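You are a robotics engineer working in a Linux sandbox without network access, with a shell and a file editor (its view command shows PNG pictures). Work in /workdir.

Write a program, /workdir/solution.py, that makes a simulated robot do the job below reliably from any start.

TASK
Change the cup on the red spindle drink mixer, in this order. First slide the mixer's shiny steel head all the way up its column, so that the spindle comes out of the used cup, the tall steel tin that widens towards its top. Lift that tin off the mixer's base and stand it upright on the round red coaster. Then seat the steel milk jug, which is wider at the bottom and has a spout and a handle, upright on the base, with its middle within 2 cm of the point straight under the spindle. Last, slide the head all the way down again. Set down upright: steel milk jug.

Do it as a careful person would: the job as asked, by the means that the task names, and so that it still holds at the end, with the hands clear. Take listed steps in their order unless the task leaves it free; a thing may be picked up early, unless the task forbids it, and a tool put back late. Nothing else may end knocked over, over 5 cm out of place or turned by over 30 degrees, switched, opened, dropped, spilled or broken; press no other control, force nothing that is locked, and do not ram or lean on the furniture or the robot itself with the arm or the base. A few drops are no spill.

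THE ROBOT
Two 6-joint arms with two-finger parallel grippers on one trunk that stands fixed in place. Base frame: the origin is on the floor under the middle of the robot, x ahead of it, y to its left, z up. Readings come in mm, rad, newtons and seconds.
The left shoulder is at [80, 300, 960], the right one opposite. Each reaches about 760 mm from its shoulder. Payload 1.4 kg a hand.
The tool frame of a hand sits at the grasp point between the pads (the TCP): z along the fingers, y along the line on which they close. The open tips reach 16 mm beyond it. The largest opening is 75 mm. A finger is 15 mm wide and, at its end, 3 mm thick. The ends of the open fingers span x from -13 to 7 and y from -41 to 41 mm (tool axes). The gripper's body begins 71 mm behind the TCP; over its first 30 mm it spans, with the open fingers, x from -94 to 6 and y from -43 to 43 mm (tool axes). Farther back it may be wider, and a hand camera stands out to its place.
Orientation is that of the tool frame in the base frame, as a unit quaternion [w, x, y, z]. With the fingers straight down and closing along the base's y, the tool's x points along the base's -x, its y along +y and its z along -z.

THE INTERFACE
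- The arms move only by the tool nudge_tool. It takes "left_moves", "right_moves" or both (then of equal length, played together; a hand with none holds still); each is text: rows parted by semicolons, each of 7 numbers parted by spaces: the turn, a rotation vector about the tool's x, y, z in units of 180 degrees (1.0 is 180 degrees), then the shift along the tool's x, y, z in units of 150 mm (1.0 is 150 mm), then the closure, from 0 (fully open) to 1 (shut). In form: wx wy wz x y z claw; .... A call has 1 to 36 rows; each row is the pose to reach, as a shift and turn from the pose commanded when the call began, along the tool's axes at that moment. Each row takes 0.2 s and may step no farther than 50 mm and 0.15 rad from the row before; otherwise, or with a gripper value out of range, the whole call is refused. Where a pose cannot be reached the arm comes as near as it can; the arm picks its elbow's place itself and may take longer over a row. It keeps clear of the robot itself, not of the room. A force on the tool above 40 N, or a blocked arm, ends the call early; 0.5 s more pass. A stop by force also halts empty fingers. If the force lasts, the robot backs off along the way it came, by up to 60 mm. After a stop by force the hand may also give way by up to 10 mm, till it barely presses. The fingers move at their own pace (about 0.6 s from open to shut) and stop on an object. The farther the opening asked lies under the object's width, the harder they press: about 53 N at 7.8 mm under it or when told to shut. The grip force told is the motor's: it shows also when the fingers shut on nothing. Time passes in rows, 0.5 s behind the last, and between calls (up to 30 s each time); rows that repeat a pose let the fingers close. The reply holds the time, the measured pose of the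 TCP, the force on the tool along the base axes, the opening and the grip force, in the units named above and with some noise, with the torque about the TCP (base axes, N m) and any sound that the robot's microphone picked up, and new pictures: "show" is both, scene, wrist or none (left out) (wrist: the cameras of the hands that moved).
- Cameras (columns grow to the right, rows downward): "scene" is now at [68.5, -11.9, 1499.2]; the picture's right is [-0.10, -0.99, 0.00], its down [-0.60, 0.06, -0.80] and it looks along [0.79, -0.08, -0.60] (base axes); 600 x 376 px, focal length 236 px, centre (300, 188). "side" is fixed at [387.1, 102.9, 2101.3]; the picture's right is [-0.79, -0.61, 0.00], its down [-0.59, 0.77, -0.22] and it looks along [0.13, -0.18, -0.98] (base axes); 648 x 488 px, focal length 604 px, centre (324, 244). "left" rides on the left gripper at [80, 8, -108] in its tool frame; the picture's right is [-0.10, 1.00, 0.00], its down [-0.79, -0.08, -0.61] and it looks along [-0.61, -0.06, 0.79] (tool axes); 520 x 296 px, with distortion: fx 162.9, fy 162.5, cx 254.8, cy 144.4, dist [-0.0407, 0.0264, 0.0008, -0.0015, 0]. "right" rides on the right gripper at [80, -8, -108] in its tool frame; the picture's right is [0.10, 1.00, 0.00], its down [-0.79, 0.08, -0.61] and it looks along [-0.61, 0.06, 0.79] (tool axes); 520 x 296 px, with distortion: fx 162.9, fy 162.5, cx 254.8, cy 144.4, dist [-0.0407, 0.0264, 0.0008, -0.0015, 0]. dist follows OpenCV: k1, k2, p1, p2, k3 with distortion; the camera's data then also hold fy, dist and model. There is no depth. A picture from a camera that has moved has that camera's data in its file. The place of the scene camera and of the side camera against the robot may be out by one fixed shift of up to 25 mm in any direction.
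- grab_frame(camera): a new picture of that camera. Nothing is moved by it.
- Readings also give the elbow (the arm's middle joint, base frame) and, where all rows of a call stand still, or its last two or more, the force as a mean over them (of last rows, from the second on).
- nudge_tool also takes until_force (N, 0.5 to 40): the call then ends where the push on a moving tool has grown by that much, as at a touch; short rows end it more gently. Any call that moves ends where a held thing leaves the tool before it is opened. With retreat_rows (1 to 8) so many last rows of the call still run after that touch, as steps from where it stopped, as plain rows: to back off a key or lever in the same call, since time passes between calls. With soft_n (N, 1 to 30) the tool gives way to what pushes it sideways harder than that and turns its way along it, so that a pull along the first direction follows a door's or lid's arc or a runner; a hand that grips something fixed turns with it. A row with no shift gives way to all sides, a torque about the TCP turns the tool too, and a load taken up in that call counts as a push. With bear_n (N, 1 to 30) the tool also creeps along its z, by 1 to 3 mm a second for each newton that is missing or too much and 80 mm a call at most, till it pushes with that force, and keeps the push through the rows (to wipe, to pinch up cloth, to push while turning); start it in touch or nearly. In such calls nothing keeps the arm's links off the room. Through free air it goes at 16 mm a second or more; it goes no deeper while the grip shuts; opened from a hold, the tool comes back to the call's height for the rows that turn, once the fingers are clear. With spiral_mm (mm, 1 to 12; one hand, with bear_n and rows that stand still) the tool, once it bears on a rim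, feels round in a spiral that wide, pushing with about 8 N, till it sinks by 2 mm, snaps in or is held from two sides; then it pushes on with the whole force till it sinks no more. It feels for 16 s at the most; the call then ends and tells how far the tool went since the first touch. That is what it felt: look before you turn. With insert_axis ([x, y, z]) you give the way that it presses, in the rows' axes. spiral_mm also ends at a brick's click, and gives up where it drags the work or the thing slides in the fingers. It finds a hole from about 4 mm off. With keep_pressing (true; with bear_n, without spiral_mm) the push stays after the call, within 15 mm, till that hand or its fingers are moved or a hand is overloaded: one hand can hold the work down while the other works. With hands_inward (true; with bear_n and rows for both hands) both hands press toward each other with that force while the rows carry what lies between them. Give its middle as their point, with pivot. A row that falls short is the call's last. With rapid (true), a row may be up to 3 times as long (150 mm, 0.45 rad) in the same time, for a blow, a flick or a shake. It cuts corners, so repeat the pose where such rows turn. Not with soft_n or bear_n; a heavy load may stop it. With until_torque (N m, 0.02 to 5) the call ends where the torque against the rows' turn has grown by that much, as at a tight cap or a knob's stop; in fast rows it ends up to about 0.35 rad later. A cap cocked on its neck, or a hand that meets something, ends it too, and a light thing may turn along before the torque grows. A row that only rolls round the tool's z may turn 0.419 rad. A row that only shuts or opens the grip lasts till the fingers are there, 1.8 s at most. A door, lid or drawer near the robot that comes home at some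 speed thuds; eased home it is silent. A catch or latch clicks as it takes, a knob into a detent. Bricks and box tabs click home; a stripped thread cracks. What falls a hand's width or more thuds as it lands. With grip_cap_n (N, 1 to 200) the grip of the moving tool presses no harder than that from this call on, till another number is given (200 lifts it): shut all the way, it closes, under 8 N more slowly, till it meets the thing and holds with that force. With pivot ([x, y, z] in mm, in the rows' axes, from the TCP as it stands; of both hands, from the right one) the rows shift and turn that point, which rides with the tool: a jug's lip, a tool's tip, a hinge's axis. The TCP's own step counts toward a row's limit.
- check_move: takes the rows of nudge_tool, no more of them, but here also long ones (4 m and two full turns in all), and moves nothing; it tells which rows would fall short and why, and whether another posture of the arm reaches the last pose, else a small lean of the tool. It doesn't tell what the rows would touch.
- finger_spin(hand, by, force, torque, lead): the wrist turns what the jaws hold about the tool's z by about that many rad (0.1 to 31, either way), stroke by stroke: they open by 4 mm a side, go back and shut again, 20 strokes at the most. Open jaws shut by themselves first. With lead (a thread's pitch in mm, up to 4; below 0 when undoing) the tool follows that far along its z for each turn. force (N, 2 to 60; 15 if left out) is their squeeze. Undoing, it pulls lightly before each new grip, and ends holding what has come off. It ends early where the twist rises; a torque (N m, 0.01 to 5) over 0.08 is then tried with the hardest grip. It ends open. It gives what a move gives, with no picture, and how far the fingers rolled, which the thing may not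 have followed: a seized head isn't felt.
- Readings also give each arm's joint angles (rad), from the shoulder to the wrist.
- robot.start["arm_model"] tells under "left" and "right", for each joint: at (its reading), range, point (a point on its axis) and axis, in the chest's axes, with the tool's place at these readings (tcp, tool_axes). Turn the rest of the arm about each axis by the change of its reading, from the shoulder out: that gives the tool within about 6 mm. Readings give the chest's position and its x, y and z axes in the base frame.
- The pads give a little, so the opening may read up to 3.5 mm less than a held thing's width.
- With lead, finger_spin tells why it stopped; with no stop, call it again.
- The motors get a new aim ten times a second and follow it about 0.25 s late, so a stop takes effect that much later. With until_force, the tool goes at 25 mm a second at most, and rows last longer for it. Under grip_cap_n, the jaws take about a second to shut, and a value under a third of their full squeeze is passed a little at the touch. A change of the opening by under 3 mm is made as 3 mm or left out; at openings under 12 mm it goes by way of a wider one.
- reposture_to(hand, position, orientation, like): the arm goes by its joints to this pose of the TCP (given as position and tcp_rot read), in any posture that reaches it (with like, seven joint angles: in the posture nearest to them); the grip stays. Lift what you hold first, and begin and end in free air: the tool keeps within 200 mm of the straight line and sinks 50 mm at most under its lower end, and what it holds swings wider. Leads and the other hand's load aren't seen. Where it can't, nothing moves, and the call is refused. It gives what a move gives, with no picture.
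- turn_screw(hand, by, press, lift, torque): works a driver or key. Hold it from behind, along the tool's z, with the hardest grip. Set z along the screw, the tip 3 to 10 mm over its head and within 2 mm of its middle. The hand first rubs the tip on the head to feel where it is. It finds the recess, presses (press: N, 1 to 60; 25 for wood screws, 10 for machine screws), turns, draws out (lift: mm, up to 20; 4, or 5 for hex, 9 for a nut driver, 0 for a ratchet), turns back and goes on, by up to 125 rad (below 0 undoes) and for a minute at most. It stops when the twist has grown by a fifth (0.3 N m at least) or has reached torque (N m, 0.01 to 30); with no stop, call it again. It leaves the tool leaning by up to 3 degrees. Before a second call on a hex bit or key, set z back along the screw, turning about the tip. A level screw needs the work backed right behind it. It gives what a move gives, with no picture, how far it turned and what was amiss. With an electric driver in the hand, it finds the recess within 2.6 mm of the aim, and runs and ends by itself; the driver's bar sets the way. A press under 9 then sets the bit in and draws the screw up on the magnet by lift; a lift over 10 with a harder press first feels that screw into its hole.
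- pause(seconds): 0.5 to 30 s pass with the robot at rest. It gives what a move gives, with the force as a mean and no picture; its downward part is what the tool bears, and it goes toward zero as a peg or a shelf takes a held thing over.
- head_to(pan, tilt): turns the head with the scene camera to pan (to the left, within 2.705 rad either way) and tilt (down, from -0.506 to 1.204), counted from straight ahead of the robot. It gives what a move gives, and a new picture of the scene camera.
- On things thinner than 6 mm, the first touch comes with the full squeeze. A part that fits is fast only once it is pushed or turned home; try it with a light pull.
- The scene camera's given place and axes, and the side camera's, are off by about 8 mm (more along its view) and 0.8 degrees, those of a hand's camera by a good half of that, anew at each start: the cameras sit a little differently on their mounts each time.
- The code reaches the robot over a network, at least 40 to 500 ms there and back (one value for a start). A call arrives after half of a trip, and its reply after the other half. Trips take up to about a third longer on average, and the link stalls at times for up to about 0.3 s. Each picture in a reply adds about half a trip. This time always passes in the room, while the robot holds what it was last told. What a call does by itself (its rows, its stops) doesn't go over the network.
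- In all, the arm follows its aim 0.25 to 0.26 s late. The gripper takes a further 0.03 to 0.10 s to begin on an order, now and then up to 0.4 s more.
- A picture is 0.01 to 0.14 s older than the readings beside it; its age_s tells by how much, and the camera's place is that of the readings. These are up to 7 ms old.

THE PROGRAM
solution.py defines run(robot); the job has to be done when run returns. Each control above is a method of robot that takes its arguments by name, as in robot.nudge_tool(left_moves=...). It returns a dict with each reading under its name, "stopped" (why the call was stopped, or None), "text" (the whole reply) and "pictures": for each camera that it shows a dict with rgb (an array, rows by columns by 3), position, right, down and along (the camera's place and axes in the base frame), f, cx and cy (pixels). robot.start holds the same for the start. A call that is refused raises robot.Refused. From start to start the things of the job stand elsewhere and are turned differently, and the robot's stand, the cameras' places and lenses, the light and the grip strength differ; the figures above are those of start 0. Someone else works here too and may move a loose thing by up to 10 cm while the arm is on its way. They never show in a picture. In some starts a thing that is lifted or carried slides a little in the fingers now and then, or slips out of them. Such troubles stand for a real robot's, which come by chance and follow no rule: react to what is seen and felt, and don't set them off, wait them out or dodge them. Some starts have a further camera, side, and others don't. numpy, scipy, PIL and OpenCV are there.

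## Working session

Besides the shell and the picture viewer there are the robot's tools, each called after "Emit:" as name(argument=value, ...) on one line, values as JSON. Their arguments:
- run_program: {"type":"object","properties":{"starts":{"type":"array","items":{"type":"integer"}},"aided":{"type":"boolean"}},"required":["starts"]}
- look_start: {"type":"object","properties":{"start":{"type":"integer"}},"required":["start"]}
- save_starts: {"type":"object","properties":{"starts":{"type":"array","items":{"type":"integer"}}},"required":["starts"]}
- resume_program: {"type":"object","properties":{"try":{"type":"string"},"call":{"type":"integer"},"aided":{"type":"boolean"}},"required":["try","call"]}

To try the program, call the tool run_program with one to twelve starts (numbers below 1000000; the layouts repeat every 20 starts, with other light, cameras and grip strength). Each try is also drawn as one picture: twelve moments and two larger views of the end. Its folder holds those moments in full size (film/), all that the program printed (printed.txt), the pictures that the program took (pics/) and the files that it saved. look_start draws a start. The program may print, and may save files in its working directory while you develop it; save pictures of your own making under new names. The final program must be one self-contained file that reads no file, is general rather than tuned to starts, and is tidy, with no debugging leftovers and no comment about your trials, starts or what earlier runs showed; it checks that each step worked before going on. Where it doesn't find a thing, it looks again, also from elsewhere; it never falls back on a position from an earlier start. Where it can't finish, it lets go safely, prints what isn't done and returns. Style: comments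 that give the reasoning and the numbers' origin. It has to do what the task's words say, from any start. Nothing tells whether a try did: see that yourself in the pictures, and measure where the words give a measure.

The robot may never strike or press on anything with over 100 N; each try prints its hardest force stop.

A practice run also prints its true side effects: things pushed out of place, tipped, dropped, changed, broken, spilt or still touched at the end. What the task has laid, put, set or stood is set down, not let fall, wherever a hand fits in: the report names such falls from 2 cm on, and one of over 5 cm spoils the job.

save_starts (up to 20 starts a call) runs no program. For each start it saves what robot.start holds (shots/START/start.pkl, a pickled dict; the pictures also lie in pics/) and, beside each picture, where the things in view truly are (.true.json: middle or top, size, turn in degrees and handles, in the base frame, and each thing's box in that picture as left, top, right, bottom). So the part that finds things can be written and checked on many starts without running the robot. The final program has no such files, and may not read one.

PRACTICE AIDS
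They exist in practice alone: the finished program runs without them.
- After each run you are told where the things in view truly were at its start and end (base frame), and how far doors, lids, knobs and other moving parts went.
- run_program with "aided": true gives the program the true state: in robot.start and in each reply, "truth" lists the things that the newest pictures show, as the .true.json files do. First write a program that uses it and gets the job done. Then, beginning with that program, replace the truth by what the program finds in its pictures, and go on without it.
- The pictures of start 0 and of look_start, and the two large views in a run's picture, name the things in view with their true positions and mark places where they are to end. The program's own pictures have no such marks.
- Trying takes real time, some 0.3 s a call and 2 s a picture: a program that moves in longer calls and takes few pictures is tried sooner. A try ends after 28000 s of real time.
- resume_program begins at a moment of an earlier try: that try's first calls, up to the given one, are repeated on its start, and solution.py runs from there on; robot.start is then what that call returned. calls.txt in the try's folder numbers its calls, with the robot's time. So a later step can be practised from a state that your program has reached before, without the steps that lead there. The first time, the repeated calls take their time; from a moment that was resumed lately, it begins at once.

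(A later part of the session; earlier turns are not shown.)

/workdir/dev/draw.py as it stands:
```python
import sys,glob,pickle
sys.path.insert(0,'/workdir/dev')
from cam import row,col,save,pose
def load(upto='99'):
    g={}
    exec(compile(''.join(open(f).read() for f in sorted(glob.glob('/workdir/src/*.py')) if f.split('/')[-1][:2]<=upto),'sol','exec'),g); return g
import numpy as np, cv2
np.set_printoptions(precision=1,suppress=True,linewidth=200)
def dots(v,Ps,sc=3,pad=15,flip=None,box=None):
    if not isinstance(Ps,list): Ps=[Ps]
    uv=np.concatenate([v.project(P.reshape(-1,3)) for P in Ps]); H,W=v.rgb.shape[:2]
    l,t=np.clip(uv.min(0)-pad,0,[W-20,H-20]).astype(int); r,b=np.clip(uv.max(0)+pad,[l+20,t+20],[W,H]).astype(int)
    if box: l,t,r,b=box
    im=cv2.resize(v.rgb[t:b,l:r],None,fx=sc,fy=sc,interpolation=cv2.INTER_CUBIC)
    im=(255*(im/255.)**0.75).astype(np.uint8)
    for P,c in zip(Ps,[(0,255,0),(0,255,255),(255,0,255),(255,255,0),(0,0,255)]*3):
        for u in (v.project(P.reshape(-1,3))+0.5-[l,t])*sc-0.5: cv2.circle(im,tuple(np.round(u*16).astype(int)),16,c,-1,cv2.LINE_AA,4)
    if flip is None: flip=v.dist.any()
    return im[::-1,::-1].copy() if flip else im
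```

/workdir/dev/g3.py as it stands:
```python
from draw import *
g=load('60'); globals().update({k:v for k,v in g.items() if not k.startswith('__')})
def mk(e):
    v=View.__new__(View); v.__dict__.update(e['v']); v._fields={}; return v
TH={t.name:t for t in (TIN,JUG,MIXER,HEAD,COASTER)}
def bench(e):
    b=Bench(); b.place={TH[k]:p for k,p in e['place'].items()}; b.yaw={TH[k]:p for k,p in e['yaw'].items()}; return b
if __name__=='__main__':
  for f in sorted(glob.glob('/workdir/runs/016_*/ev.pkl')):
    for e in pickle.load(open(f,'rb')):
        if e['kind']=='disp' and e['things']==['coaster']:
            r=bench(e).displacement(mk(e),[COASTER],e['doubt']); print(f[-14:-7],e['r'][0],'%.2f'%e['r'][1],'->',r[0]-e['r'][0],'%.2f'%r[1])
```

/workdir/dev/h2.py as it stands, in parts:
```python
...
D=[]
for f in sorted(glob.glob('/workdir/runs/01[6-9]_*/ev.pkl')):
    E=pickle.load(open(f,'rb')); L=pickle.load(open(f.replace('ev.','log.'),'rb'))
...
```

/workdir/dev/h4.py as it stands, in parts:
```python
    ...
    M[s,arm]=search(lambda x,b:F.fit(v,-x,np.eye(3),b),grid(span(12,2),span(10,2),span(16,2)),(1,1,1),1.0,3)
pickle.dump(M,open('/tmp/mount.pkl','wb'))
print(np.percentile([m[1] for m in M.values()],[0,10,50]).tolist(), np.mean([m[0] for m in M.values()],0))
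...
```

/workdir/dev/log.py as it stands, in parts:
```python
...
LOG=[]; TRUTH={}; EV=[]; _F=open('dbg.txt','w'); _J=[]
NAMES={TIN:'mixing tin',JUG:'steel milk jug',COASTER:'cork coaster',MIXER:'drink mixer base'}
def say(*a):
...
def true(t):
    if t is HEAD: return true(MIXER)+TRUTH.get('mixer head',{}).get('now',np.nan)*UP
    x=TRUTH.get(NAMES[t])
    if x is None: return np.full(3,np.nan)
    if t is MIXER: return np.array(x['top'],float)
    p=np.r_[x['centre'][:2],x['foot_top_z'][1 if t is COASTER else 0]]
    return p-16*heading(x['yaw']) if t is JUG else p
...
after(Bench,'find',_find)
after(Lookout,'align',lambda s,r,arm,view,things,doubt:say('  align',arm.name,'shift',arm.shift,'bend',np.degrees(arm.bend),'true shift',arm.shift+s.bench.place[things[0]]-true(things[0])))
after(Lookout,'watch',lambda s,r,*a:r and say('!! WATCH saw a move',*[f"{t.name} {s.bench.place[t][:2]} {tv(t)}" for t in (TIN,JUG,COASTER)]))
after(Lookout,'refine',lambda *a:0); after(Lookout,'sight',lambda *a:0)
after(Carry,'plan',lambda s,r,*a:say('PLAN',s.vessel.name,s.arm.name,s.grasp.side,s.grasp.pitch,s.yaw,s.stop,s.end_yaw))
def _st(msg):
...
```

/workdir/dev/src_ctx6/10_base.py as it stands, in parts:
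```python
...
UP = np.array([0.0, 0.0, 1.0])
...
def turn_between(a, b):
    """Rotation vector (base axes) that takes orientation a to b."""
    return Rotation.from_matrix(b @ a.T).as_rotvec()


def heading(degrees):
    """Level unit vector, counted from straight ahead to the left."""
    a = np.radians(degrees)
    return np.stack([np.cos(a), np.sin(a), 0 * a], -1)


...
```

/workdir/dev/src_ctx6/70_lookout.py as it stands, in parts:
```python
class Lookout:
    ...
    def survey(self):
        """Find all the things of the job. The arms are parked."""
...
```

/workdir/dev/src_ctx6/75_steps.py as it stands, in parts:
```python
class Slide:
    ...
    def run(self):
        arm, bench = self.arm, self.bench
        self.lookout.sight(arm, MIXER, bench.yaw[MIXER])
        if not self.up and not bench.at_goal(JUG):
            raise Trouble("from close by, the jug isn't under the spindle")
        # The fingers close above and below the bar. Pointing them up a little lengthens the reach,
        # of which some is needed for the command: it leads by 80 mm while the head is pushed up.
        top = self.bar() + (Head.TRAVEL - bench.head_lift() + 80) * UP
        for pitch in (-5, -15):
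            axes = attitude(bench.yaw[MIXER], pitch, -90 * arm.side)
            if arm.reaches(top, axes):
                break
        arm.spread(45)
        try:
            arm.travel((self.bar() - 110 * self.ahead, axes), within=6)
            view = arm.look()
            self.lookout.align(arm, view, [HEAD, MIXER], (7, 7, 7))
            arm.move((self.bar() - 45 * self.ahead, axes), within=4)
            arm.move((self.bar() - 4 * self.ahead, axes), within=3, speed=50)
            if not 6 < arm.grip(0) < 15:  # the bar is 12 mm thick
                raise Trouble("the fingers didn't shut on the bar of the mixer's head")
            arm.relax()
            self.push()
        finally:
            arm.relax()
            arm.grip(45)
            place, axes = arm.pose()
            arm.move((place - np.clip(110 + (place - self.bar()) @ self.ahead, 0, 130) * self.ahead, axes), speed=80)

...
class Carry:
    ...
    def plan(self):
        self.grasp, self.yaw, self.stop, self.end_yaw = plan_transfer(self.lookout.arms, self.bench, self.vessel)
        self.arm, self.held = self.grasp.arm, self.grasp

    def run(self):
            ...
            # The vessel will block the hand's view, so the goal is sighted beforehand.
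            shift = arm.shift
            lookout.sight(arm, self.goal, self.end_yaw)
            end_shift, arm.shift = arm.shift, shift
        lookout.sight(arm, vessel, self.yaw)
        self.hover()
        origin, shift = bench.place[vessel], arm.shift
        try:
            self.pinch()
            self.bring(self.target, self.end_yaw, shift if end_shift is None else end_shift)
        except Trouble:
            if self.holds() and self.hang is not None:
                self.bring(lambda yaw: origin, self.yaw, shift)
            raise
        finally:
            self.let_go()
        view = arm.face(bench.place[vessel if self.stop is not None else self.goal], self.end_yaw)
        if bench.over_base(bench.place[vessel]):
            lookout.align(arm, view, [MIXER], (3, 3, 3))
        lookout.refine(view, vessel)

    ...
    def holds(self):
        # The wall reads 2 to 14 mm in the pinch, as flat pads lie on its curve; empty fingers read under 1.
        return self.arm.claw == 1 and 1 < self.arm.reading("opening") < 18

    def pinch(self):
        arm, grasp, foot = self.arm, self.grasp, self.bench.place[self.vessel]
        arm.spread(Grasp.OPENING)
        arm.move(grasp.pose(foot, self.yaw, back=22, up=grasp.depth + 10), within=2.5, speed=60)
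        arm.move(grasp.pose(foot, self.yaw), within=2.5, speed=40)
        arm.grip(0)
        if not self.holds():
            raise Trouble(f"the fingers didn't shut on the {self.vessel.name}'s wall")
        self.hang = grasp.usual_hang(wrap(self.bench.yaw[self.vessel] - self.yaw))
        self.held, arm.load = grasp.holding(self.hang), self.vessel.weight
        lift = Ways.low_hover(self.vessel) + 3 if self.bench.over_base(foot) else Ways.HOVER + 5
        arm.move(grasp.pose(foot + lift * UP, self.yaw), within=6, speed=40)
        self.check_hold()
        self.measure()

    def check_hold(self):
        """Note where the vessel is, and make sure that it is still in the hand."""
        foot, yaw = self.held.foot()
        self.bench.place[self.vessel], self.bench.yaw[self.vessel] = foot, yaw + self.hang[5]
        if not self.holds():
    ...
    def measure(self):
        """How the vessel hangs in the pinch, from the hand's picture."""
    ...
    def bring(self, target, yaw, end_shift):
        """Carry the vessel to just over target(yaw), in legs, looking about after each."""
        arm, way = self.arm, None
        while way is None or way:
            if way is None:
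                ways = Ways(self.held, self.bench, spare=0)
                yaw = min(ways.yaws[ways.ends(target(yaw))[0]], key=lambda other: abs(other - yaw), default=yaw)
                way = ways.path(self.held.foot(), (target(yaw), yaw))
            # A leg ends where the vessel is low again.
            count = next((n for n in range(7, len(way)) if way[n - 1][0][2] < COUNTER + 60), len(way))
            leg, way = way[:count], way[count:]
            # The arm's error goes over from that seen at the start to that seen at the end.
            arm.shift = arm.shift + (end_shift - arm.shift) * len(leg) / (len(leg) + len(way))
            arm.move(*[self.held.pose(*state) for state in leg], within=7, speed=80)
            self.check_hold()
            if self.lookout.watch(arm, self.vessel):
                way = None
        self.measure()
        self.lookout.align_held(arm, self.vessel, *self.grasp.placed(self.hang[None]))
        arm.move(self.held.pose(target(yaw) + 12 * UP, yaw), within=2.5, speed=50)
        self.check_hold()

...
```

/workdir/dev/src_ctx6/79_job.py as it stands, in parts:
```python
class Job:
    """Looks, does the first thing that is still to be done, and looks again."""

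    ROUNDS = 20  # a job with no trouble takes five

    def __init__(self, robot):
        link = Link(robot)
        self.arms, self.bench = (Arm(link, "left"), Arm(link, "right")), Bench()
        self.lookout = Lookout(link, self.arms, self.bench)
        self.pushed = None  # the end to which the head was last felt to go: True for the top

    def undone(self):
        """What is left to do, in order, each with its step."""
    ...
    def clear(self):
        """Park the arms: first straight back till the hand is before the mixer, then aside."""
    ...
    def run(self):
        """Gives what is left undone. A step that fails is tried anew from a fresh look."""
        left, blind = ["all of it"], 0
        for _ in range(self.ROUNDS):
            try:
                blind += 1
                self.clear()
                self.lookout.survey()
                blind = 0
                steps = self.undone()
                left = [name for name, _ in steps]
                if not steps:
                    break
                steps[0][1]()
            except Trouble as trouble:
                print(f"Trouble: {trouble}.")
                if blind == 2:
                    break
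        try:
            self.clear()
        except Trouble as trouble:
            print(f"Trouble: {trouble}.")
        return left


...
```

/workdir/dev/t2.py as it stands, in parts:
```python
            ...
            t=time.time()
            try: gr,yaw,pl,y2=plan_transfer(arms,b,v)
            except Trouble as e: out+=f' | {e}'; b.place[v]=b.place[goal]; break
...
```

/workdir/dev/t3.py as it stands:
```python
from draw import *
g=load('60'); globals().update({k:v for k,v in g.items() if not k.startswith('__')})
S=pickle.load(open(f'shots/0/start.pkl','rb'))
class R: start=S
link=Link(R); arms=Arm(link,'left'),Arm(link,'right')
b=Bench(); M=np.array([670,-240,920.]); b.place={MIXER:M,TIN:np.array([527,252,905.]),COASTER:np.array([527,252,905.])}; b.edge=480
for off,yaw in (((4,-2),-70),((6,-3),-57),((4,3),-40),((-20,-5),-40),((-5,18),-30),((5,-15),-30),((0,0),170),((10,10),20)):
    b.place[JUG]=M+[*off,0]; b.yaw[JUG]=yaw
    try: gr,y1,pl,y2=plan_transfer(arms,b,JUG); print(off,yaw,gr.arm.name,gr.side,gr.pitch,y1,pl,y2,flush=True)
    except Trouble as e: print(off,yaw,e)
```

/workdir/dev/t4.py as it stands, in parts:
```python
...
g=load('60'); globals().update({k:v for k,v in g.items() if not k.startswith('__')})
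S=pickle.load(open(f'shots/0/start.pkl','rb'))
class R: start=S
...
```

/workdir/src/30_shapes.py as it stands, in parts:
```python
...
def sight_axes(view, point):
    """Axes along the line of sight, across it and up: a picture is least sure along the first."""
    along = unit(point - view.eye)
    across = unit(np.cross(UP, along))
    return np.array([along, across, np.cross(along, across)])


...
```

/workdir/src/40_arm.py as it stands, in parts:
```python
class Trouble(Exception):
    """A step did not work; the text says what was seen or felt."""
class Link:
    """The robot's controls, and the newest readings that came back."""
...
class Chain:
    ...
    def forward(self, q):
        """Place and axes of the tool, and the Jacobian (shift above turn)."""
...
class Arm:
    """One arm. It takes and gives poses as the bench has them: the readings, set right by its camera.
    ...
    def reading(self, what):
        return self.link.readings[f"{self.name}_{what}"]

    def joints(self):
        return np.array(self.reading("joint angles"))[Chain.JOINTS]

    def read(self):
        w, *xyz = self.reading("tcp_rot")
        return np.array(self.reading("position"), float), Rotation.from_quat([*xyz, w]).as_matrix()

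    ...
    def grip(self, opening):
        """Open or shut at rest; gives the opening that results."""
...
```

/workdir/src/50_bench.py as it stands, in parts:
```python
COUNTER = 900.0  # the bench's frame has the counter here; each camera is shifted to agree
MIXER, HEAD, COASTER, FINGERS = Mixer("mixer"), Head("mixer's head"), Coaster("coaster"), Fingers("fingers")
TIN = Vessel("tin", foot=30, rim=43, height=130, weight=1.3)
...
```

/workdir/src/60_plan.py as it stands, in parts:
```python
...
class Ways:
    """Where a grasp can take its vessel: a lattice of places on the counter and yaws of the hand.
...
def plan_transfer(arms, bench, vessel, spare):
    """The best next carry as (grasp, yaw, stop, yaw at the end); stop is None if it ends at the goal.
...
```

```bash
cd /workdir; cat > dev/k1.py <<'E'
# collect camera pose observations against truth
from g3 import *
M=pickle.load(open('/tmp/mount.pkl','rb'))
NAMES={'tin':'mixing tin','jug':'steel milk jug','coaster':'cork coaster','mixer':'drink mixer base',"mixer's head":'drink mixer base'}
def true(T,n):
    x=T.get(NAMES[n])
    if x is None: return None
    if 'mixer' in n: return np.array(x['top'],float)
    p=np.r_[x['centre'][:2],x['foot_top_z'][1 if n=='coaster' else 0]]
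    return p-16*heading(x['yaw']) if n=='jug' else p
S=pickle.load(open(f'shots/0/start.pkl','rb'))
class R: start=S
link=Link(R); arms={n:Arm(link,n) for n in ('left','right')}
O=[]
for f in sorted(glob.glob('/workdir/runs/01[6-9]_*/ev.pkl')):
    E=pickle.load(open(f,'rb')); L=pickle.load(open(f.replace('ev.','log.'),'rb')); s=f.split('/')[-2][-2:]
    look=None; prevbend={}
    for e in E:
        if e['kind']=='look':
            look=e; look['fresh']=not np.array_equal(prevbend.get(e['arm']),e['bend']); prevbend[e['arm']]=e['bend']
        if e['kind']=='disp' and e['v']['dist'].any() and look is not None and look['i']==e['i'] and (s,look['arm']) in M and e['r'][1]>0.2:
            n=e['things'][-1]; t=true(e['T'],n); a=look['arm']; r=L[e['i']-1]
            if t is None: continue
            link.readings.update(r); arm=arms[a]; p,ax=arm.read(); q=arm.joints()
            tool=look['pose'][1]
            eye=e['v']['eye']-e['r'][0]-(e['place'][n]-t)
            tcp=eye-tool@(np.array([80,8*arm.side,-108])+M[s,a][0])
            O.append(dict(s=s,arm=a,n='head' if len(e['things'])>1 else n,q=q,read=(p,ax),dp=tcp-p,dw=turn_between(ax,tool),J=arm.chain.forward(q)[2],r=e['r'][0],fresh=look['fresh'],sight=sight_axes(mk(e),e['place'][n]+60*UP),doubt=e['doubt'],i=e['i']))
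pickle.dump(O,open('/tmp/obs.pkl','wb')); print(len(O))
for o in O:
    if o['s'] in('74','84') and o['arm']=='right': print(o['s'],o['n'],o['read'][0].round(),np.degrees(o['q']).round(),o['dp'],np.degrees(o['dw']),o['r'],o['fresh'])
E
python3 dev/k1.py | cut -c1-190
```

```text
804
74 mixer [ 533. -200. 1118.] [14. 30. 39. 70. 99. 11.] [-3.9  2.5 12.1] [ 0.9 -4.6 -1.3] [23.   7.  -2.9] True
74 head [ 571. -186. 1196.] [ 11.   4. 116. -40.  99.  88.] [-22.7  -2.7  22. ] [ 2.4 -3.1 -1.8] [-1.1 -9.2 -2.7] True
74 mixer [ 525. -206. 1103.] [14. 29. 43. 71. 99.  8.] [-2.8  3.6 10.8] [ 0.6 -4.7 -1.3] [0.3 8.  3. ] True
74 mixer [ 517. -195. 1098.] [15. 31. 41. 74. 99. 11.] [-2.8  5.4 10. ] [ 0.4 -4.8 -1.7] [ 1.  -3.5  0.1] True
74 tin [ 686. -228. 1068.] [ 7. 35. 65. 12. 93.  8.] [-8.1  4.6 16.6] [ 1.  -4.3 -1.2] [-3.5 -0.7  4.4] True
74 jug [ 366.   11. 1104.] [ 51.  29.  41.  83. 114.  33.] [-5.2 12.5  7.3] [ 3.1 -4.3 -1.1] [ 9.  6. -2.] True
74 jug [ 408.   -3. 1104.] [ 43.  30.  41.  76. 103.  19.] [-4.  12.6  6.7] [ 2.4 -4.6 -1.5] [ 1.  -2.8  1.2] True
74 jug [ 409.   -4. 1103.] [ 43.  30.  41.  76. 103.  18.] [-11.3   8.2  13.2] [ 2.8 -4.6 -1.1] [ 6.8  6.9 -5.7] True
84 mixer [ 498. -202. 1114.] [15. 19. 57. 64. 99. 11.] [ 1.4 -3.9 -7.8] [1.4 3.4 0.1] [-11.9  17.7  -0.7] True
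84 head [ 471. -182. 1237.] [ 16. -16. 132. -46. 104.  84.] [  9.3  -0.6 -14.9] [-0.8  2.   1.7] [6.9 0.1 6.5] True
84 mixer [ 506. -214. 1124.] [12. 18. 57. 62. 92.  3.] [ 2.4 -2.8 -9.6] [1.3 3.5 0.2] [-8.3 -1.5 -5.1] True
84 mixer [ 500. -185. 1116.] [ 18.  18.  59.  61. 103.  13.] [ 2.6 -4.1 -9.4] [1.2 3.6 0.3] [-0.3  1.  -0.4] True
84 tin [ 613. -225. 1086.] [ 9. 18. 85.  9. 97.  7.] [  5.7  -0.7 -13.4] [1.1 3.1 1. ] [ 4.  -2.6  0.9] True
84 jug [ 358.   15. 1119.] [ 51.  13.  66.  60. 105.  16.] [  2.8  -9.3 -10.6] [-1.4  3.2  0.1] [ 7.8 -6.4  2.1] True
84 mixer [ 504. -194. 1125.] [ 17.  19.  57.  62. 102.  12.] [  2.9  -2.2 -11. ] [1.4 3.4 0.5] [-5.1  7.9  0.4] True
84 jug [ 365.    6. 1121.] [ 49.  12.  66.  60. 104.  14.] [  2.5  -7.1 -12. ] [-1.3  3.   0.3] [ 0.1 -1.1  1.5] True
84 jug [ 495.   49. 1083.] [41. 38. 41. 54. 99.  7.] [  3.9  -4.9 -13.7] [-0.8  3.4  0.6] [-1.4  0.1  0.8] True
84 mixer [ 499. -188. 1122.] [ 18.  17.  60.  60. 104.  14.] [  3.3  -3.6 -10.1] [1.1 3.4 0.4] [ 0.4  0.  -0.8] True
84 mixer [ 496. -189. 1122.] [ 18.  17.  60.  61. 103.  13.] [ 1.  -2.  -8.6] [ 1.   3.4 -0.1] [ 2.5 -3.4 -1.3] True
84 head [ 474. -186. 1349.] [ 15. -15. 105. -18. 103.  84.] [  9.2   2.5 -13.7] [-0.6  2.8  1.4] [ 7.  -0.5  2.2] True
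```

```bash
cd /workdir; cat > dev/k2.py <<'E'
import pickle,numpy as np
np.set_printoptions(precision=1,suppress=True,linewidth=200)
O=pickle.load(open('/tmp/obs.pkl','rb')); G={}
for o in O:
    if o['fresh'] and np.linalg.norm(o['r'])<60 and np.linalg.norm(o['dp'])<45: G.setdefault((o['s'],o['arm']),[]).append(o)
def skew(v): return np.array([[0,-v[2],v[1]],[v[2],0,-v[0]],[-v[1],v[0],0]])
def H(o):
    # joint offsets (6), camera turn on its mount (3, tool axes; the fingertips stay put in the picture)
    ax=o['read'][1]; h=np.zeros((6,9)); h[:,:6]=o['J']; h[3:,6:]=ax; return h
P0=np.diag(np.radians([2,2,2,3,3,3,.4,.4,.4])**2); Rm=np.diag(np.r_[3,2,2,np.radians([.4,.4,.4])]**2)
res={}; X=[]
for k,os in G.items():
    if len(os)<5: continue
    A=np.vstack([H(o) for o in os]); y=np.concatenate([np.r_[o['dp'],o['dw']] for o in os]); W=np.kron(np.eye(len(os)),np.linalg.inv(Rm))
    x=np.linalg.solve(A.T@W@A+np.linalg.inv(P0),A.T@W@y); r=(y-A@x).reshape(-1,6); X.append(np.degrees(x))
    for o,e in zip(os,r): res.setdefault((o['n'],o['arm']),[]).append(np.r_[e[:3],np.degrees(e[3:])])
    if k[1]=='right' and int(k[0])%20 in (4,11,14,12): print(k,np.degrees(x))
print('mean',np.mean(X,0),'sd',np.std(X,0))
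for n,r in sorted(res.items()): r=np.array(r); print(n,len(r),'median',np.median(r,0),'mad sd',1.48*np.median(np.abs(r-np.median(r,0)),0))
E
python3 dev/k2.py
```

```text
('64', 'right') [-1.   0.9 -0.7  2.7 -1.9 -0.5  0.1  0.3  0.4]
('71', 'right') [ 1.  -6.7  8.2 -7.3  2.1  1.3  0.5 -1.4 -0.2]
('72', 'right') [ 0.1  3.  -1.7  3.7  1.7 -4.1  0.2  0.5  0.5]
('74', 'right') [ 1.1 -3.2  3.9 -4.4  1.7  2.   0.1 -0.9 -0.4]
('84', 'right') [-1.1  1.4 -0.8  2.  -2.   0.  -0.2  0.4  0.3]
('92', 'right') [ 0.4  3.  -1.6  3.6  2.  -3.1 -0.1  0.2  0.2]
mean [ 0.2  0.5 -0.3  1.   0.7 -0.   0.  -0.   0. ] sd [0.7 2.  2.  2.5 1.3 2.3 0.3 0.4 0.3]
('coaster', 'left') 68 median [-2.7  0.8  1.9 -0.1 -0.  -0.1] mad sd [4.2 3.5 3.2 0.2 0.2 0.3]
('coaster', 'right') 6 median [ 3.7 -5.8 -0.4 -0.5 -0.1 -0. ] mad sd [4.2 3.2 1.8 0.3 0.3 0.1]
('head', 'right') 68 median [-0.1  0.1 -2.5  0.   0.2  0.1] mad sd [3.3 1.8 4.3 0.3 0.3 0.2]
('jug', 'left') 1 median [-8.4  7.2  6.7 -0.   0.   0.1] mad sd [0. 0. 0. 0. 0. 0.]
('jug', 'right') 114 median [ 0.8 -1.2 -0.2 -0.2 -0.1 -0. ] mad sd [3.4 3.7 2.1 0.2 0.2 0.3]
('mixer', 'right') 254 median [ 1.4  0.1  0.6  0.1 -0.  -0. ] mad sd [2.2 1.8 1.7 0.2 0.2 0.2]
('tin', 'left') 132 median [-0.2 -0.9 -1.1  0.1 -0.   0.1] mad sd [2.8 2.4 1.4 0.2 0.2 0.3]
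('tin', 'right') 143 median [ 1.4  0.7 -0.1  0.1  0.   0.1] mad sd [2.4 2.7 1.2 0.2 0.3 0.2]
```

```bash
cd /workdir; cat > dev/k3.py <<'E'
import pickle,numpy as np,sys
np.set_printoptions(precision=1,suppress=True,linewidth=200)
O=pickle.load(open('/tmp/obs.pkl','rb')); G={}
for o in O:
    if o['fresh'] and np.linalg.norm(o['r'])<60 and np.linalg.norm(o['dp'])<45: G.setdefault((o['s'],o['arm']),[]).append(o)
W=np.array([-44,0,-240.])
def run(qn,sn,pr=(2,3,3,3,3,3),frame=10,show=False):
  res={}
  for k,os in G.items():
    x=np.zeros(12); P=np.diag(np.r_[np.radians([*pr,.4,.4,.4]),frame,frame,frame/3]**2); shift=None; prev=None
    for o in os:
        ax=o['read'][1]; h=np.zeros((6,12)); h[:,:6]=o['J']; h[3:,6:9]=ax; h[:3,9:]=np.eye(3)
        P=P+np.diag(np.r_[np.radians([qn]*6),0,0,0,sn,sn,sn]**2)
        def upd(h,y,R):
            nonlocal x,P
            K=P@h.T@np.linalg.inv(h@P@h.T+R); x=x+K@(y-h@x); P=P-K@h@P
        upd(h[3:],o['dw'],np.eye(3)*np.radians(0.3)**2)
        e=o['dp']-h[:3]@x; eff=np.cross(o['dw'],-ax@W)
        if shift is not None: res.setdefault((prev,o['n']),[]).append(np.r_[e,o['dp']-(eff-shift)])
        shift=eff-o['dp']; prev=o['n']
        upd(h[:3],o['dp'],o['sight'].T@np.diag([3,1.5,1.5])**2@o['sight'])
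  rms=lambda r:np.sqrt((np.clip(r,-12,12)**2).mean(0))
  if show:
    for n,r in sorted(res.items()):
        if len(r)>12: r=np.array(r); print(n,len(r),'kalman',rms(r)[:3],'mean',r.mean(0)[:3],' now',rms(r)[3:],'mean',r.mean(0)[3:])
  print(qn,sn,pr,frame,rms(np.vstack(list(res.values()))).round(2).tolist())
run(0.05,1,show=True)
for qn,sn in ((0,0),(0,1),(0.1,0),(0.1,1),(0.2,1),(0.1,2),(0.1,3)): run(qn,sn)
run(0.05,1,frame=1); run(0.05,1,pr=(1,2,2,3,2,3))
E
python3 dev/k3.py
```

```text
('coaster', 'tin') 70 kalman [3.7 3.3 4. ] mean [ 1.8 -1.3 -2.6]  now [4.8 5.  5.3] mean [ 1.6 -3.5 -3.6]
('head', 'mixer') 44 kalman [2.1 1.6 2.2] mean [ 1.  -0.4 -0.8]  now [2.9 2.5 3.2] mean [1.4 0.1 0.2]
('jug', 'jug') 37 kalman [2.4 2.  2.4] mean [-0.7  0.2 -0.3]  now [3.  3.2 2. ] mean [ 0.7  0.8 -0.1]
('jug', 'mixer') 76 kalman [2.2 2.1 1.7] mean [0.9 0.8 0.5]  now [3.7 3.2 2.5] mean [ 1.9 -0.2  0.4]
('mixer', 'head') 69 kalman [4.1 1.5 3.2] mean [-1.7  0.5 -0.8]  now [4.  2.6 3.2] mean [-2.3  0.5 -0.7]
('mixer', 'jug') 47 kalman [2.4 2.6 1.5] mean [-1.1 -1.5  0.1]  now [3.8 3.  2.1] mean [-2.3 -1.   0.1]
('mixer', 'mixer') 90 kalman [1.4 1.7 1.8] mean [ 0.2  0.1 -0.2]  now [2.6 2.6 2.3] mean [-0.1  0.1 -0.1]
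('mixer', 'tin') 42 kalman [3.8 3.8 1.7] mean [ 0.5  1.5 -0.8]  now [3.6 3.6 1.6] mean [ 0.6  0.1 -0.1]
('tin', 'coaster') 41 kalman [3.1 2.8 3.6] mean [-1.4 -0.4  1.6]  now [4.6 5.2 5.5] mean [-1.5  3.6  3.6]
('tin', 'jug') 31 kalman [2.4 3.  2.7] mean [-0.7 -1.3  0.2]  now [5.1 4.  2.8] mean [-1.5  0.9  0.5]
('tin', 'tin') 165 kalman [1.9 1.9 1.3] mean [ 0.3 -0.5 -0.5]  now [2.5 2.1 2. ] mean [-0.1 -0.1 -0.1]
0.05 1 (2, 3, 3, 3, 3, 3) 10 [2.68, 2.32, 2.41, 3.56, 3.24, 3.07]
0 0 (2, 3, 3, 3, 3, 3) 10 [2.62, 2.24, 2.34, 3.56, 3.24, 3.07]
0 1 (2, 3, 3, 3, 3, 3) 10 [2.68, 2.3, 2.39, 3.56, 3.24, 3.07]
0.1 0 (2, 3, 3, 3, 3, 3) 10 [2.64, 2.36, 2.46, 3.56, 3.24, 3.07]
0.1 1 (2, 3, 3, 3, 3, 3) 10 [2.69, 2.39, 2.47, 3.56, 3.24, 3.07]
0.2 1 (2, 3, 3, 3, 3, 3) 10 [2.72, 2.56, 2.63, 3.56, 3.24, 3.07]
0.1 2 (2, 3, 3, 3, 3, 3) 10 [2.78, 2.48, 2.52, 3.56, 3.24, 3.07]
0.1 3 (2, 3, 3, 3, 3, 3) 10 [2.88, 2.58, 2.58, 3.56, 3.24, 3.07]
0.05 1 (2, 3, 3, 3, 3, 3) 1 [2.89, 3.01, 3.16, 3.56, 3.24, 3.07]
0.05 1 (1, 2, 2, 3, 2, 3) 10 [2.66, 2.28, 2.36, 3.56, 3.24, 3.07]
```

```bash
cd /workdir; python3 - <<'E'
p='src/75_steps.py'; s=open(p).read()
s=s.replace('''        self.grasp, self.yaw, self.stop, self.end_yaw = plan_transfer(self.lookout.arms, self.bench, self.vessel)
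        self.arm, self.held = self.grasp.arm, self.grasp
''','''        # An arm's error shrinks as it straightens, so where need be it is asked for more than it seems to have.
        for self.spare in (6, -6, -18):
            plan = plan_transfer(self.lookout.arms, self.bench, self.vessel, self.spare)
            if plan is not None:
                self.grasp, self.yaw, self.stop, self.end_yaw = plan
                self.arm, self.held = self.grasp.arm, self.grasp
                return
        raise Trouble(f"no arm has a clear way for the {self.vessel.name}")
''')
s=s.replace('''        try:
            self.pinch()
            self.bring(self.target, self.end_yaw, shift if end_shift is None else end_shift)
        except Trouble:
            if self.holds() and self.hang is not None:
                self.bring(lambda yaw: origin, self.yaw, shift)
            raise
        finally:
''','''        try:
            self.pinch()
            try:
                self.bring(self.target, self.end_yaw, shift if end_shift is None else end_shift)
            except Trouble:
                if self.holds():
                    self.bring(lambda yaw: origin, self.yaw, shift)
                raise
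        finally:
''')
s=s.replace('''        arm.grip(0)
        if not self.holds():
            raise Trouble(f"the fingers didn't shut on the {self.vessel.name}'s wall")''','''        pinched = arm.grip(0)
        if not self.holds():
            raise Trouble(f"the fingers didn't shut on the {self.vessel.name}'s wall")''')
s=s.replace('''        self.check_hold()
        self.measure()

    def check_hold''','''        self.check_hold()
        # The less wall lies between the pads, the less it bulges. Settling takes up to 40 % of the opening.
        if arm.reading("opening") < pinched / 2:
            raise Trouble(f"the {self.vessel.name} has slid to the fingertips")
        self.measure()

    def check_hold''')
s=s.replace("ways = Ways(self.held, self.bench, spare=0)","ways = Ways(self.held, self.bench, self.spare - 12)")
open(p,'w').write(s)
p='src/79_job.py'; s=open(p).read()
s=s.replace('''        left, blind = ["all of it"], 0
        for _ in range(self.ROUNDS):
            try:
                blind += 1
                self.clear()
                self.lookout.survey()
                blind = 0
''','''        left, troubles = ["all of it"], []
        for _ in range(self.ROUNDS):
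            try:
                self.clear()
                self.lookout.survey()
''')
s=s.replace('''                steps[0][1]()
            except Trouble as trouble:
                print(f"Trouble: {trouble}.")
                if blind == 2:
                    break
''','''                steps[0][1]()
                troubles = []
            except Trouble as trouble:
                print(f"Trouble: {trouble}.")
                troubles.append(str(trouble))
                if troubles.count(str(trouble)) == self.REPEATS:
                    break
''')
s=s.replace('''    ROUNDS = 20  # a job with no trouble takes five
''','''    ROUNDS = 20  # a job with no trouble takes five or six
    REPEATS = 4  # so often the same trouble, and another try won't mend it
''')
open(p,'w').write(s)
p='dev/log.py'; s=open(p).read()
s=s.replace("s.yaw,s.stop,s.end_yaw))","s.yaw,s.stop,s.end_yaw,'spare',s.spare))")
s=s.replace("'true shift',arm.shift+s.bench.place[things[0]]-true(things[0])))","'true shift',arm.shift+s.bench.place[things[0]]-true(things[0]),'mount',np.median(arm.mounts,0)))")
open(p,'w').write(s)
E
sed -i 's/plan_transfer(arms,b,v)/plan_transfer(arms,b,v,6)/' dev/t2.py; sed -i 's/plan_transfer(arms,b,JUG)/plan_transfer(arms,b,JUG,6)/' dev/t3.py
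dev/s.sh 019_start85 'PLAN|TROUBLE|HANG|AIM|HELD|let_go|grip|MOVED|find jug 45|check_hold' 200 150 | sed -n '22,200p'
```

```text
176.4 68 grip 28.0 28.0 0.1 T[539 -35 900] tilt 0 yaw 14.0 T[587 101 900] tilt 0 yaw 0.0
179.4 69 let_go foot [490.3 -65.3 952.9] op 28.0 trim [0 0 0] T[539 -34 900] tilt 0 yaw 15.0
187.2 74 PLAN tin left 1 35 -30.0 None 0.0
198.3 76 PLAN tin left 1 35 -30.0 None 0.0
222.2 87 grip 0 7.6 51.0 T[534 -32 899] tilt 2 yaw 6.0 T[587 101 900] tilt 0 yaw 0.0
225.3 89 check_hold foot [538.7 -38.6 923.2] op 7.6 trim [1.7 -0.3 -0 ] T[534 -29 920] tilt 1 yaw 7.0
225.3 90 HANG [-7 2.8 -2 1.2 -1 0 ] bend [1.3 0.5 3 ] handle -30 T[535 -29 920] tilt 1 yaw 7.0
234.8 92 check_hold foot [505.1 186 925.5] op 7.6 trim [-0.4 0.3 5.9] T[503 184 926] tilt 2 yaw 16.0
240.4 94 check_hold foot [538 279.5 928.8] op 7.6 trim [-0.4 0.3 5.9] T[537 277 928] tilt 3 yaw 36.0
241.7 96 HANG [-8 3.2 -3 0.5 -1.5 0 ] bend [1.2 0.4 3.1] handle -0 T[537 277 928] tilt 3 yaw 36.0
245.6 97 HELD shift [-10.9 6.9 -4.8] was mid [535.9 277.8 994.2] T[537 277 929] tilt 3 yaw 36.0
248.4 99 check_hold foot [541.4 278.6 917.6] op 7.6 trim [1.2 -0.4 -1.9] T[539 277 915] tilt 2 yaw 36.0
248.4 99 AIM [541.4 278.4 905 ] true goal [541 278 905]
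249.6 100 check_hold foot [541.6 278.6 915.2] op 7.6 trim [1.2 -0.4 -1.9] T[539 277 913] tilt 2 yaw 36.0
250.8 101 check_hold foot [540.6 278.4 910.4] op 7.6 trim [1.2 -0.4 -1.9] T[538 277 908] tilt 2 yaw 36.0
251.9 102 check_hold foot [541.9 279 906.6] op 7.6 trim [1.2 -0.4 -1.9] T[539 277 904] tilt 2 yaw 36.0
253.1 103 check_hold foot [545.9 278.7 906.4] op 7.6 trim [1.2 -0.4 -1.9] T[542 277 903] tilt 3 yaw 37.0
256.0 105 grip 28.0 27.6 0.1 T[549 277 905] tilt 0 yaw 39.0 T[587 101 900] tilt 0 yaw 0.0
259.0 106 let_go foot [487.4 278.1 959.6] op 27.6 trim [0 0 0] T[549 277 905] tilt 0 yaw 39.0
265.6 111 PLAN jug right -1 25 30.0 None 10.0
279.9 113 PLAN jug right -1 25 30.0 None 10.0
307.1 124 grip 0 9.6 50.9 T[549 277 905] tilt 0 yaw 39.0 T[588 98.4 900 ] tilt 0 yaw 2.0
310.6 126 check_hold foot [595.3 103.3 915.1] op 6.4 trim [0.9 1.5 -0.2] T[594.1 101.4 910 ] tilt 5 yaw -5.0
310.6 127 HANG [0.5 1.8 -5 0 -4 -39 ] bend [-0.3 3.4 -1.8] handle -8 T[594.1 101.4 910 ] tilt 5 yaw -5.0
317.4 128 !! MOVED steel milk jug [17 -69 -17] yaw -33.0 tilt 0 L [-317 275 133.1] R [-3.4 -103.9 88.8]
317.4 128 !! TROUBLE in bring the right arm was stopped: stopped in row 8 (right hand): the held thing left the tool; 
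320.6 130 grip 28.0 28.0 0.1 T[549 277 905] tilt 0 yaw 39.0 T[613.6 39.7 900 ] tilt 0 yaw -33.0
323.4 131 let_go foot [555.4 1.9 977.7] op 28.0 trim [0 0 0] T[613.6 39.7 900 ] tilt 0 yaw -33.0
329.6 134 PLAN jug right -1 25 0.0 None 10.0
344.0 136 PLAN jug right -1 25 0.0 None 10.0
371.9 146 grip 0 7.2 50.6 T[549 277 905] tilt 0 yaw 39.0 T[636.1 45.6 896 ] tilt 11 yaw -52.0
374.1 147 check_hold foot [626.4 39.4 920.9] op 6.0 trim [2.8 0.7 -4.4] T[639.8 44.1 909 ] tilt 14 yaw -55.0
374.1 148 HANG [3.5 3.2 -2.5 0.2 -12 72 ] bend [0.2 2.7 -1.7] handle 72 T[639.8 44.1 909 ] tilt 14 yaw -55.0
381.7 150 check_hold foot [655.9 -41.2 937.5] op 6.0 trim [0.2 0.1 13.2] T[650.7 -42.7 931 ] tilt 13 yaw -45.0
385.9 152 check_hold foot [657.2 -145.8 942.6] op 6.0 trim [0.2 0.1 13.2] T[647.9 -149.5 937 ] tilt 13 yaw -46.0
391.2 155 check_hold foot [675.3 -197.9 941.8] op 6.0 trim [2 1.2 -3.6] T[662.7 -201.7 937 ] tilt 13 yaw -45.0
392.5 157 HANG [4 4 -2 -1 -12.5 77 ] bend [0.1 3.4 -1.8] handle 87 T[662.7 -201.7 937 ] tilt 13 yaw -45.0
398.3 158 HELD shift [-12.1 -13.3 0.5] was mid [662.7 -201.5 1001.7] T[662.7 -201.7 936 ] tilt 13 yaw -45.0
401.0 160 check_hold foot [674.6 -198.6 930.7] op 6.0 trim [1.1 2.2 -7.6] T[663.7 -201.7 929 ] tilt 14 yaw -45.0
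401.0 160 AIM [674.6 -198.3 920 ] true goal [670 -190 920]
402.2 161 check_hold foot [675 -198.1 927.6] op 6.0 trim [1.1 2.2 -7.6] T[663.7 -201.7 926 ] tilt 14 yaw -45.0
403.3 162 check_hold foot [673.4 -198.1 920.3] op 6.0 trim [1.1 2.2 -7.6] T[662.7 -202.7 919 ] tilt 13 yaw -45.0
404.5 163 check_hold foot [674.5 -198.4 916.6] op 6.0 trim [1.1 2.2 -7.6] T[663.7 -201.7 915 ] tilt 14 yaw -45.0
405.7 164 check_hold foot [677.5 -198.1 916.8] op 6.0 trim [1.1 2.2 -7.6] T[665.7 -201.7 915 ] tilt 14 yaw -45.0
408.7 166 grip 28.0 28.0 0.1 T[549 277 905] tilt 0 yaw 39.0 T[671.1 -204.4 920 ] tilt 0 yaw -52.0
411.4 167 let_go foot [623.5 -208.7 960.6] op 28.0 trim [0 0 0] T[671.1 -204.4 920 ] tilt 0 yaw -52.0
413.4 169 find jug 45 [674.6 -195.1 920 ] yaw -56 0.41 err [0.3 1.3 0 ] T[671.1 -204.4 920 ] tilt 0 yaw -52.0
419.5 172 PLAN jug right -1 25 -20.0 None 0.0
431.9 174 find jug 45 [673.6 -194.1 920 ] yaw -51 0.31 err [-0.7 2.3 0 ] T[671.1 -204.4 920 ] tilt 0 yaw -52.0
431.9 174 PLAN jug right -1 25 -20.0 None 0.0
442.2 176 find jug 45 [675.1 -194.1 920 ] yaw -53 0.39 err [0.8 2.3 0 ] T[671.1 -204.4 920 ] tilt 0 yaw -52.0
460.5 188 grip 0 7.2 50.9 T[549 277 905] tilt 0 yaw 39.0 T[672.4 -205.2 920 ] tilt 0 yaw -53.0
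465.2 191 check_hold foot [679.9 -205.7 932.4] op 6.8 trim [0.4 1 -2.5] T[671.8 -205.9 931 ] tilt 1 yaw -55.0
465.2 192 HANG [0 2.2 -4 -0.5 -3 -36 ] bend [0.3 2.5 -1.7] handle -55 T[671.8 -205.9 931 ] tilt 1 yaw -55.0
470.7 193 !! TROUBLE in bring the right arm was stopped: stopped in row 7 (right hand): the held thing left the tool; 
473.7 195 grip 28.0 28.0 0.1 T[549 277 905] tilt 0 yaw 39.0 T[653.5 -214.9 920 ] tilt 0 yaw -44.0
476.5 196 let_go foot [610.3 -188 990.1] op 28.0 trim [0 0 0] T[653.5 -214.9 920 ] tilt 0 yaw -44.0
482.1 199 PLAN jug right -1 25 -10.0 None 10.0
492.8 201 find jug 45 [658 -205.5 920 ] yaw -47 0.34 err [1.4 1.3 0 ] T[653.5 -214.9 920 ] tilt 0 yaw -44.0
492.8 201 PLAN jug right -1 25 -10.0 None 10.0
501.6 203 find jug 45 [656 -206 920] yaw -43 0.30 err [-0.6 0.8 0 ] T[653.5 -214.9 920 ] tilt 0 yaw -44.0
513.4 210 grip 0 7.2 51.2 T[549 277 905] tilt 0 yaw 39.0 T[655.7 -212.7 920 ] tilt 1 yaw -45.0
515.6 211 check_hold foot [662.4 -216.4 930.7] op 6.4 trim [3.7 -0 -1.3] T[655.7 -213.7 930 ] tilt 1 yaw -45.0
515.6 212 HANG [1.5 0.2 -4.5 1.5 -3 -35 ] bend [0.5 2.6 -1.9] handle -45 T[655.7 -213.7 930 ] tilt 1 yaw -45.0
522.7 213 check_hold foot [663.7 -191.8 941.9] op 6.4 trim [3.7 -0 -1.3] T[657.6 -194 941 ] tilt 2 yaw -26.0
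523.9 215 HANG [1 1.5 -5.5 1.5 -2 -36 ] bend [0.1 3 -1.9] handle -26 T[657.6 -194 941 ] tilt 2 yaw -26.0
529.8 216 HELD shift [-13.1 -14.5 0.8] was mid [657.5 -194.2 996.5] T[657.6 -194 942 ] tilt 2 yaw -26.0
535.9 221 check_hold foot [659.1 -191.7 928.2] op 4.4 trim [0.6 -0.2 1.5] T[667.1 -190.6 920 ] tilt 7 yaw -36.0
535.9 221 AIM [660.6 -191 920 ] true goal [670 -190 920]
537.1 222 check_hold foot [661.5 -190.9 929.4] op 4.4 trim [0.6 -0.2 1.5] T[669.1 -190.6 921 ] tilt 8 yaw -36.0
538.3 223 check_hold foot [662.6 -190.8 925.4] op 4.4 trim [0.6 -0.2 1.5] T[670.1 -190.6 917 ] tilt 8 yaw -36.0
539.5 224 check_hold foot [666.4 -191 925.2] op 4.4 trim [0.6 -0.2 1.5] T[673.1 -189.6 917 ] tilt 9 yaw -36.0
540.6 225 check_hold foot [669.3 -190.6 925.3] op 4.0 trim [0.6 -0.2 1.5] T[675.1 -188.6 916 ] tilt 10 yaw -36.0
543.6 227 grip 28.0 28.0 0.0 T[549 277 905] tilt 0 yaw 39.0 T[680.2 -188.4 920 ] tilt 0 yaw -37.0
546.4 228 let_go foot [612.3 -199.6 966.2] op 28.0 trim [0 0 0] T[680.2 -188.4 920 ] tilt 0 yaw -37.0
548.3 230 find jug 45 [682.9 -178.5 920 ] yaw -39 0.40 err [-0.5 1.8 0 ] T[680.2 -188.4 920 ] tilt 0 yaw -37.0
554.7 233 PLAN jug right 1 25 -20.0 None 10.0
568.5 235 find jug 45 [683.4 -180 920 ] yaw -44 0.36 err [0 0.3 0 ] T[680.2 -188.4 920 ] tilt 0 yaw -37.0
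568.5 235 PLAN jug right -1 20 -20.0 None -10.0
578.1 237 find jug 45 [682.9 -179 920 ] yaw -176 0.32 err [-0.5 1.3 0 ] T[680.2 -188.4 920 ] tilt 0 yaw -37.0
595.7 248 grip 0 9.6 51.0 T[549 277 905] tilt 0 yaw 39.0 T[679 -168.2 920 ] tilt 0 yaw -29.0
600.9 251 !! TROUBLE in pinch the right hand is held up 22 mm from its aim
607.5 256 !! TROUBLE in bring the right hand is held up 19 mm from its aim
608.7 257 check_hold foot [671.5 -181.2 919.6] op 7.2 trim [18.7 -25 25 ] T[675.9 -173.8 919 ] tilt 2 yaw -35.0
612.2 259 grip 28.0 28.0 0.0 T[549 277 905] tilt 0 yaw 39.0 T[677.1 -173.6 920 ] tilt 0 yaw -36.0
615.0 260 let_go foot [614.1 -157.1 954 ] op 28.0 trim [0 0 0] T[677.1 -173.6 920 ] tilt 0 yaw -36.0
626.6 265 find jug 45 [679.7 -165.2 920 ] yaw -36 0.45 err [-0.5 0.4 0 ] T[677.1 -173.6 920 ] tilt 0 yaw -36.0
626.6 265 !! TROUBLE in run from close by, the jug isn't under the spindle
632.9 268 PLAN jug right 1 25 -20.0 None 10.0
645.8 270 find jug 45 [678.2 -163.7 920 ] yaw -178 0.33 err [-2 1.9 0 ] T[677.1 -173.6 920 ] tilt 0 yaw -36.0
645.8 270 PLAN jug right 1 25 -20.0 None 0.0
656.6 272 find jug 45 [678.2 -164.7 920 ] yaw -31 0.29 err [-2 0.9 0 ] T[677.1 -173.6 920 ] tilt 0 yaw -36.0
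667.7 278 grip 0 8.4 51.0 T[549 277 905] tilt 0 yaw 39.0 T[676.6 -172.9 920 ] tilt 1 yaw -39.0
669.9 279 check_hold foot [680.5 -176.1 931.5] op 6.0 trim [1.9 -0.6 -6.4] T[683.6 -176.3 927 ] tilt 8 yaw -33.0
669.9 280 HANG [4.5 -0.5 -6.5 1.2 -3.5 -7 ] bend [0.4 2.4 -1.7] handle -27 T[683.6 -176.3 927 ] tilt 8 yaw -33.0
679.1 282 check_hold foot [663.1 -183.6 936.7] op 6.0 trim [-0.1 -3.1 8 ] T[664.4 -185.4 936 ] tilt 8 yaw -13.0
680.3 284 HANG [5 -1 -3.5 -0.5 -9 -14 ] bend [0.3 2.8 -2 ] handle -15 T[664.4 -185.4 936 ] tilt 8 yaw -13.0
687.3 285 HELD shift [-9.6 -14.1 2.3] was mid [663.9 -188.6 997.9] T[664.4 -185.4 937 ] tilt 8 yaw -13.0
690.2 287 check_hold foot [663.6 -183.2 930.2] op 6.0 trim [-1.5 -0.8 9.8] T[656.4 -182.4 929 ] tilt 9 yaw -13.0
690.2 287 AIM [663.4 -183.2 920 ] true goal [670 -190 920]
691.4 288 check_hold foot [664 -183.2 927.9] op 6.0 trim [-1.5 -0.8 9.8] T[656.4 -182.4 927 ] tilt 9 yaw -13.0
692.5 289 check_hold foot [663 -183.2 922.9] op 6.0 trim [-1.5 -0.8 9.8] T[655.3 -182.7 922 ] tilt 9 yaw -12.0
693.7 290 check_hold foot [664.1 -183 920.1] op 6.0 trim [-1.5 -0.8 9.8] T[656.4 -182.4 919 ] tilt 9 yaw -13.0
694.9 291 check_hold foot [665.5 -182.5 918.6] op 6.0 trim [-1.5 -0.8 9.8] T[657.4 -181.4 917 ] tilt 10 yaw -13.0
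696.1 292 check_hold foot [667.9 -182.3 919.3] op 6.0 trim [-1.5 -0.8 9.8] T[658.4 -181.4 917 ] tilt 11 yaw -13.0
699.2 294 grip 28.0 28.0 0.0 T[549 277 905] tilt 0 yaw 39.0 T[667.5 -180.1 920 ] tilt 0 yaw -14.0
702.0 295 let_go foot [610.6 -182.2 960.3] op 28.0 trim [0 0 0] T[667.5 -180.1 920 ] tilt 0 yaw -14.0
704.0 297 find jug 45 [669.1 -171.2 920 ] yaw -28 0.43 err [-1.6 0.8 0 ] T[667.5 -180.1 920 ] tilt 0 yaw -14.0
716.8 302 find jug 45 [668.6 -171.2 920 ] yaw -21 0.46 err [-2.1 0.8 0 ] T[667.5 -180.1 920 ] tilt 0 yaw -14.0
730.6 308 grip 0 9.6 50.4 T[549 277 905] tilt 0 yaw 39.0 T[667.5 -180.1 920 ] tilt 0 yaw -14.0
759.3 314 grip 45 44.8 0.1 T[549 277 905] tilt 0 yaw 39.0 T[667.5 -180.1 920 ] tilt 0 yaw -14.0
```

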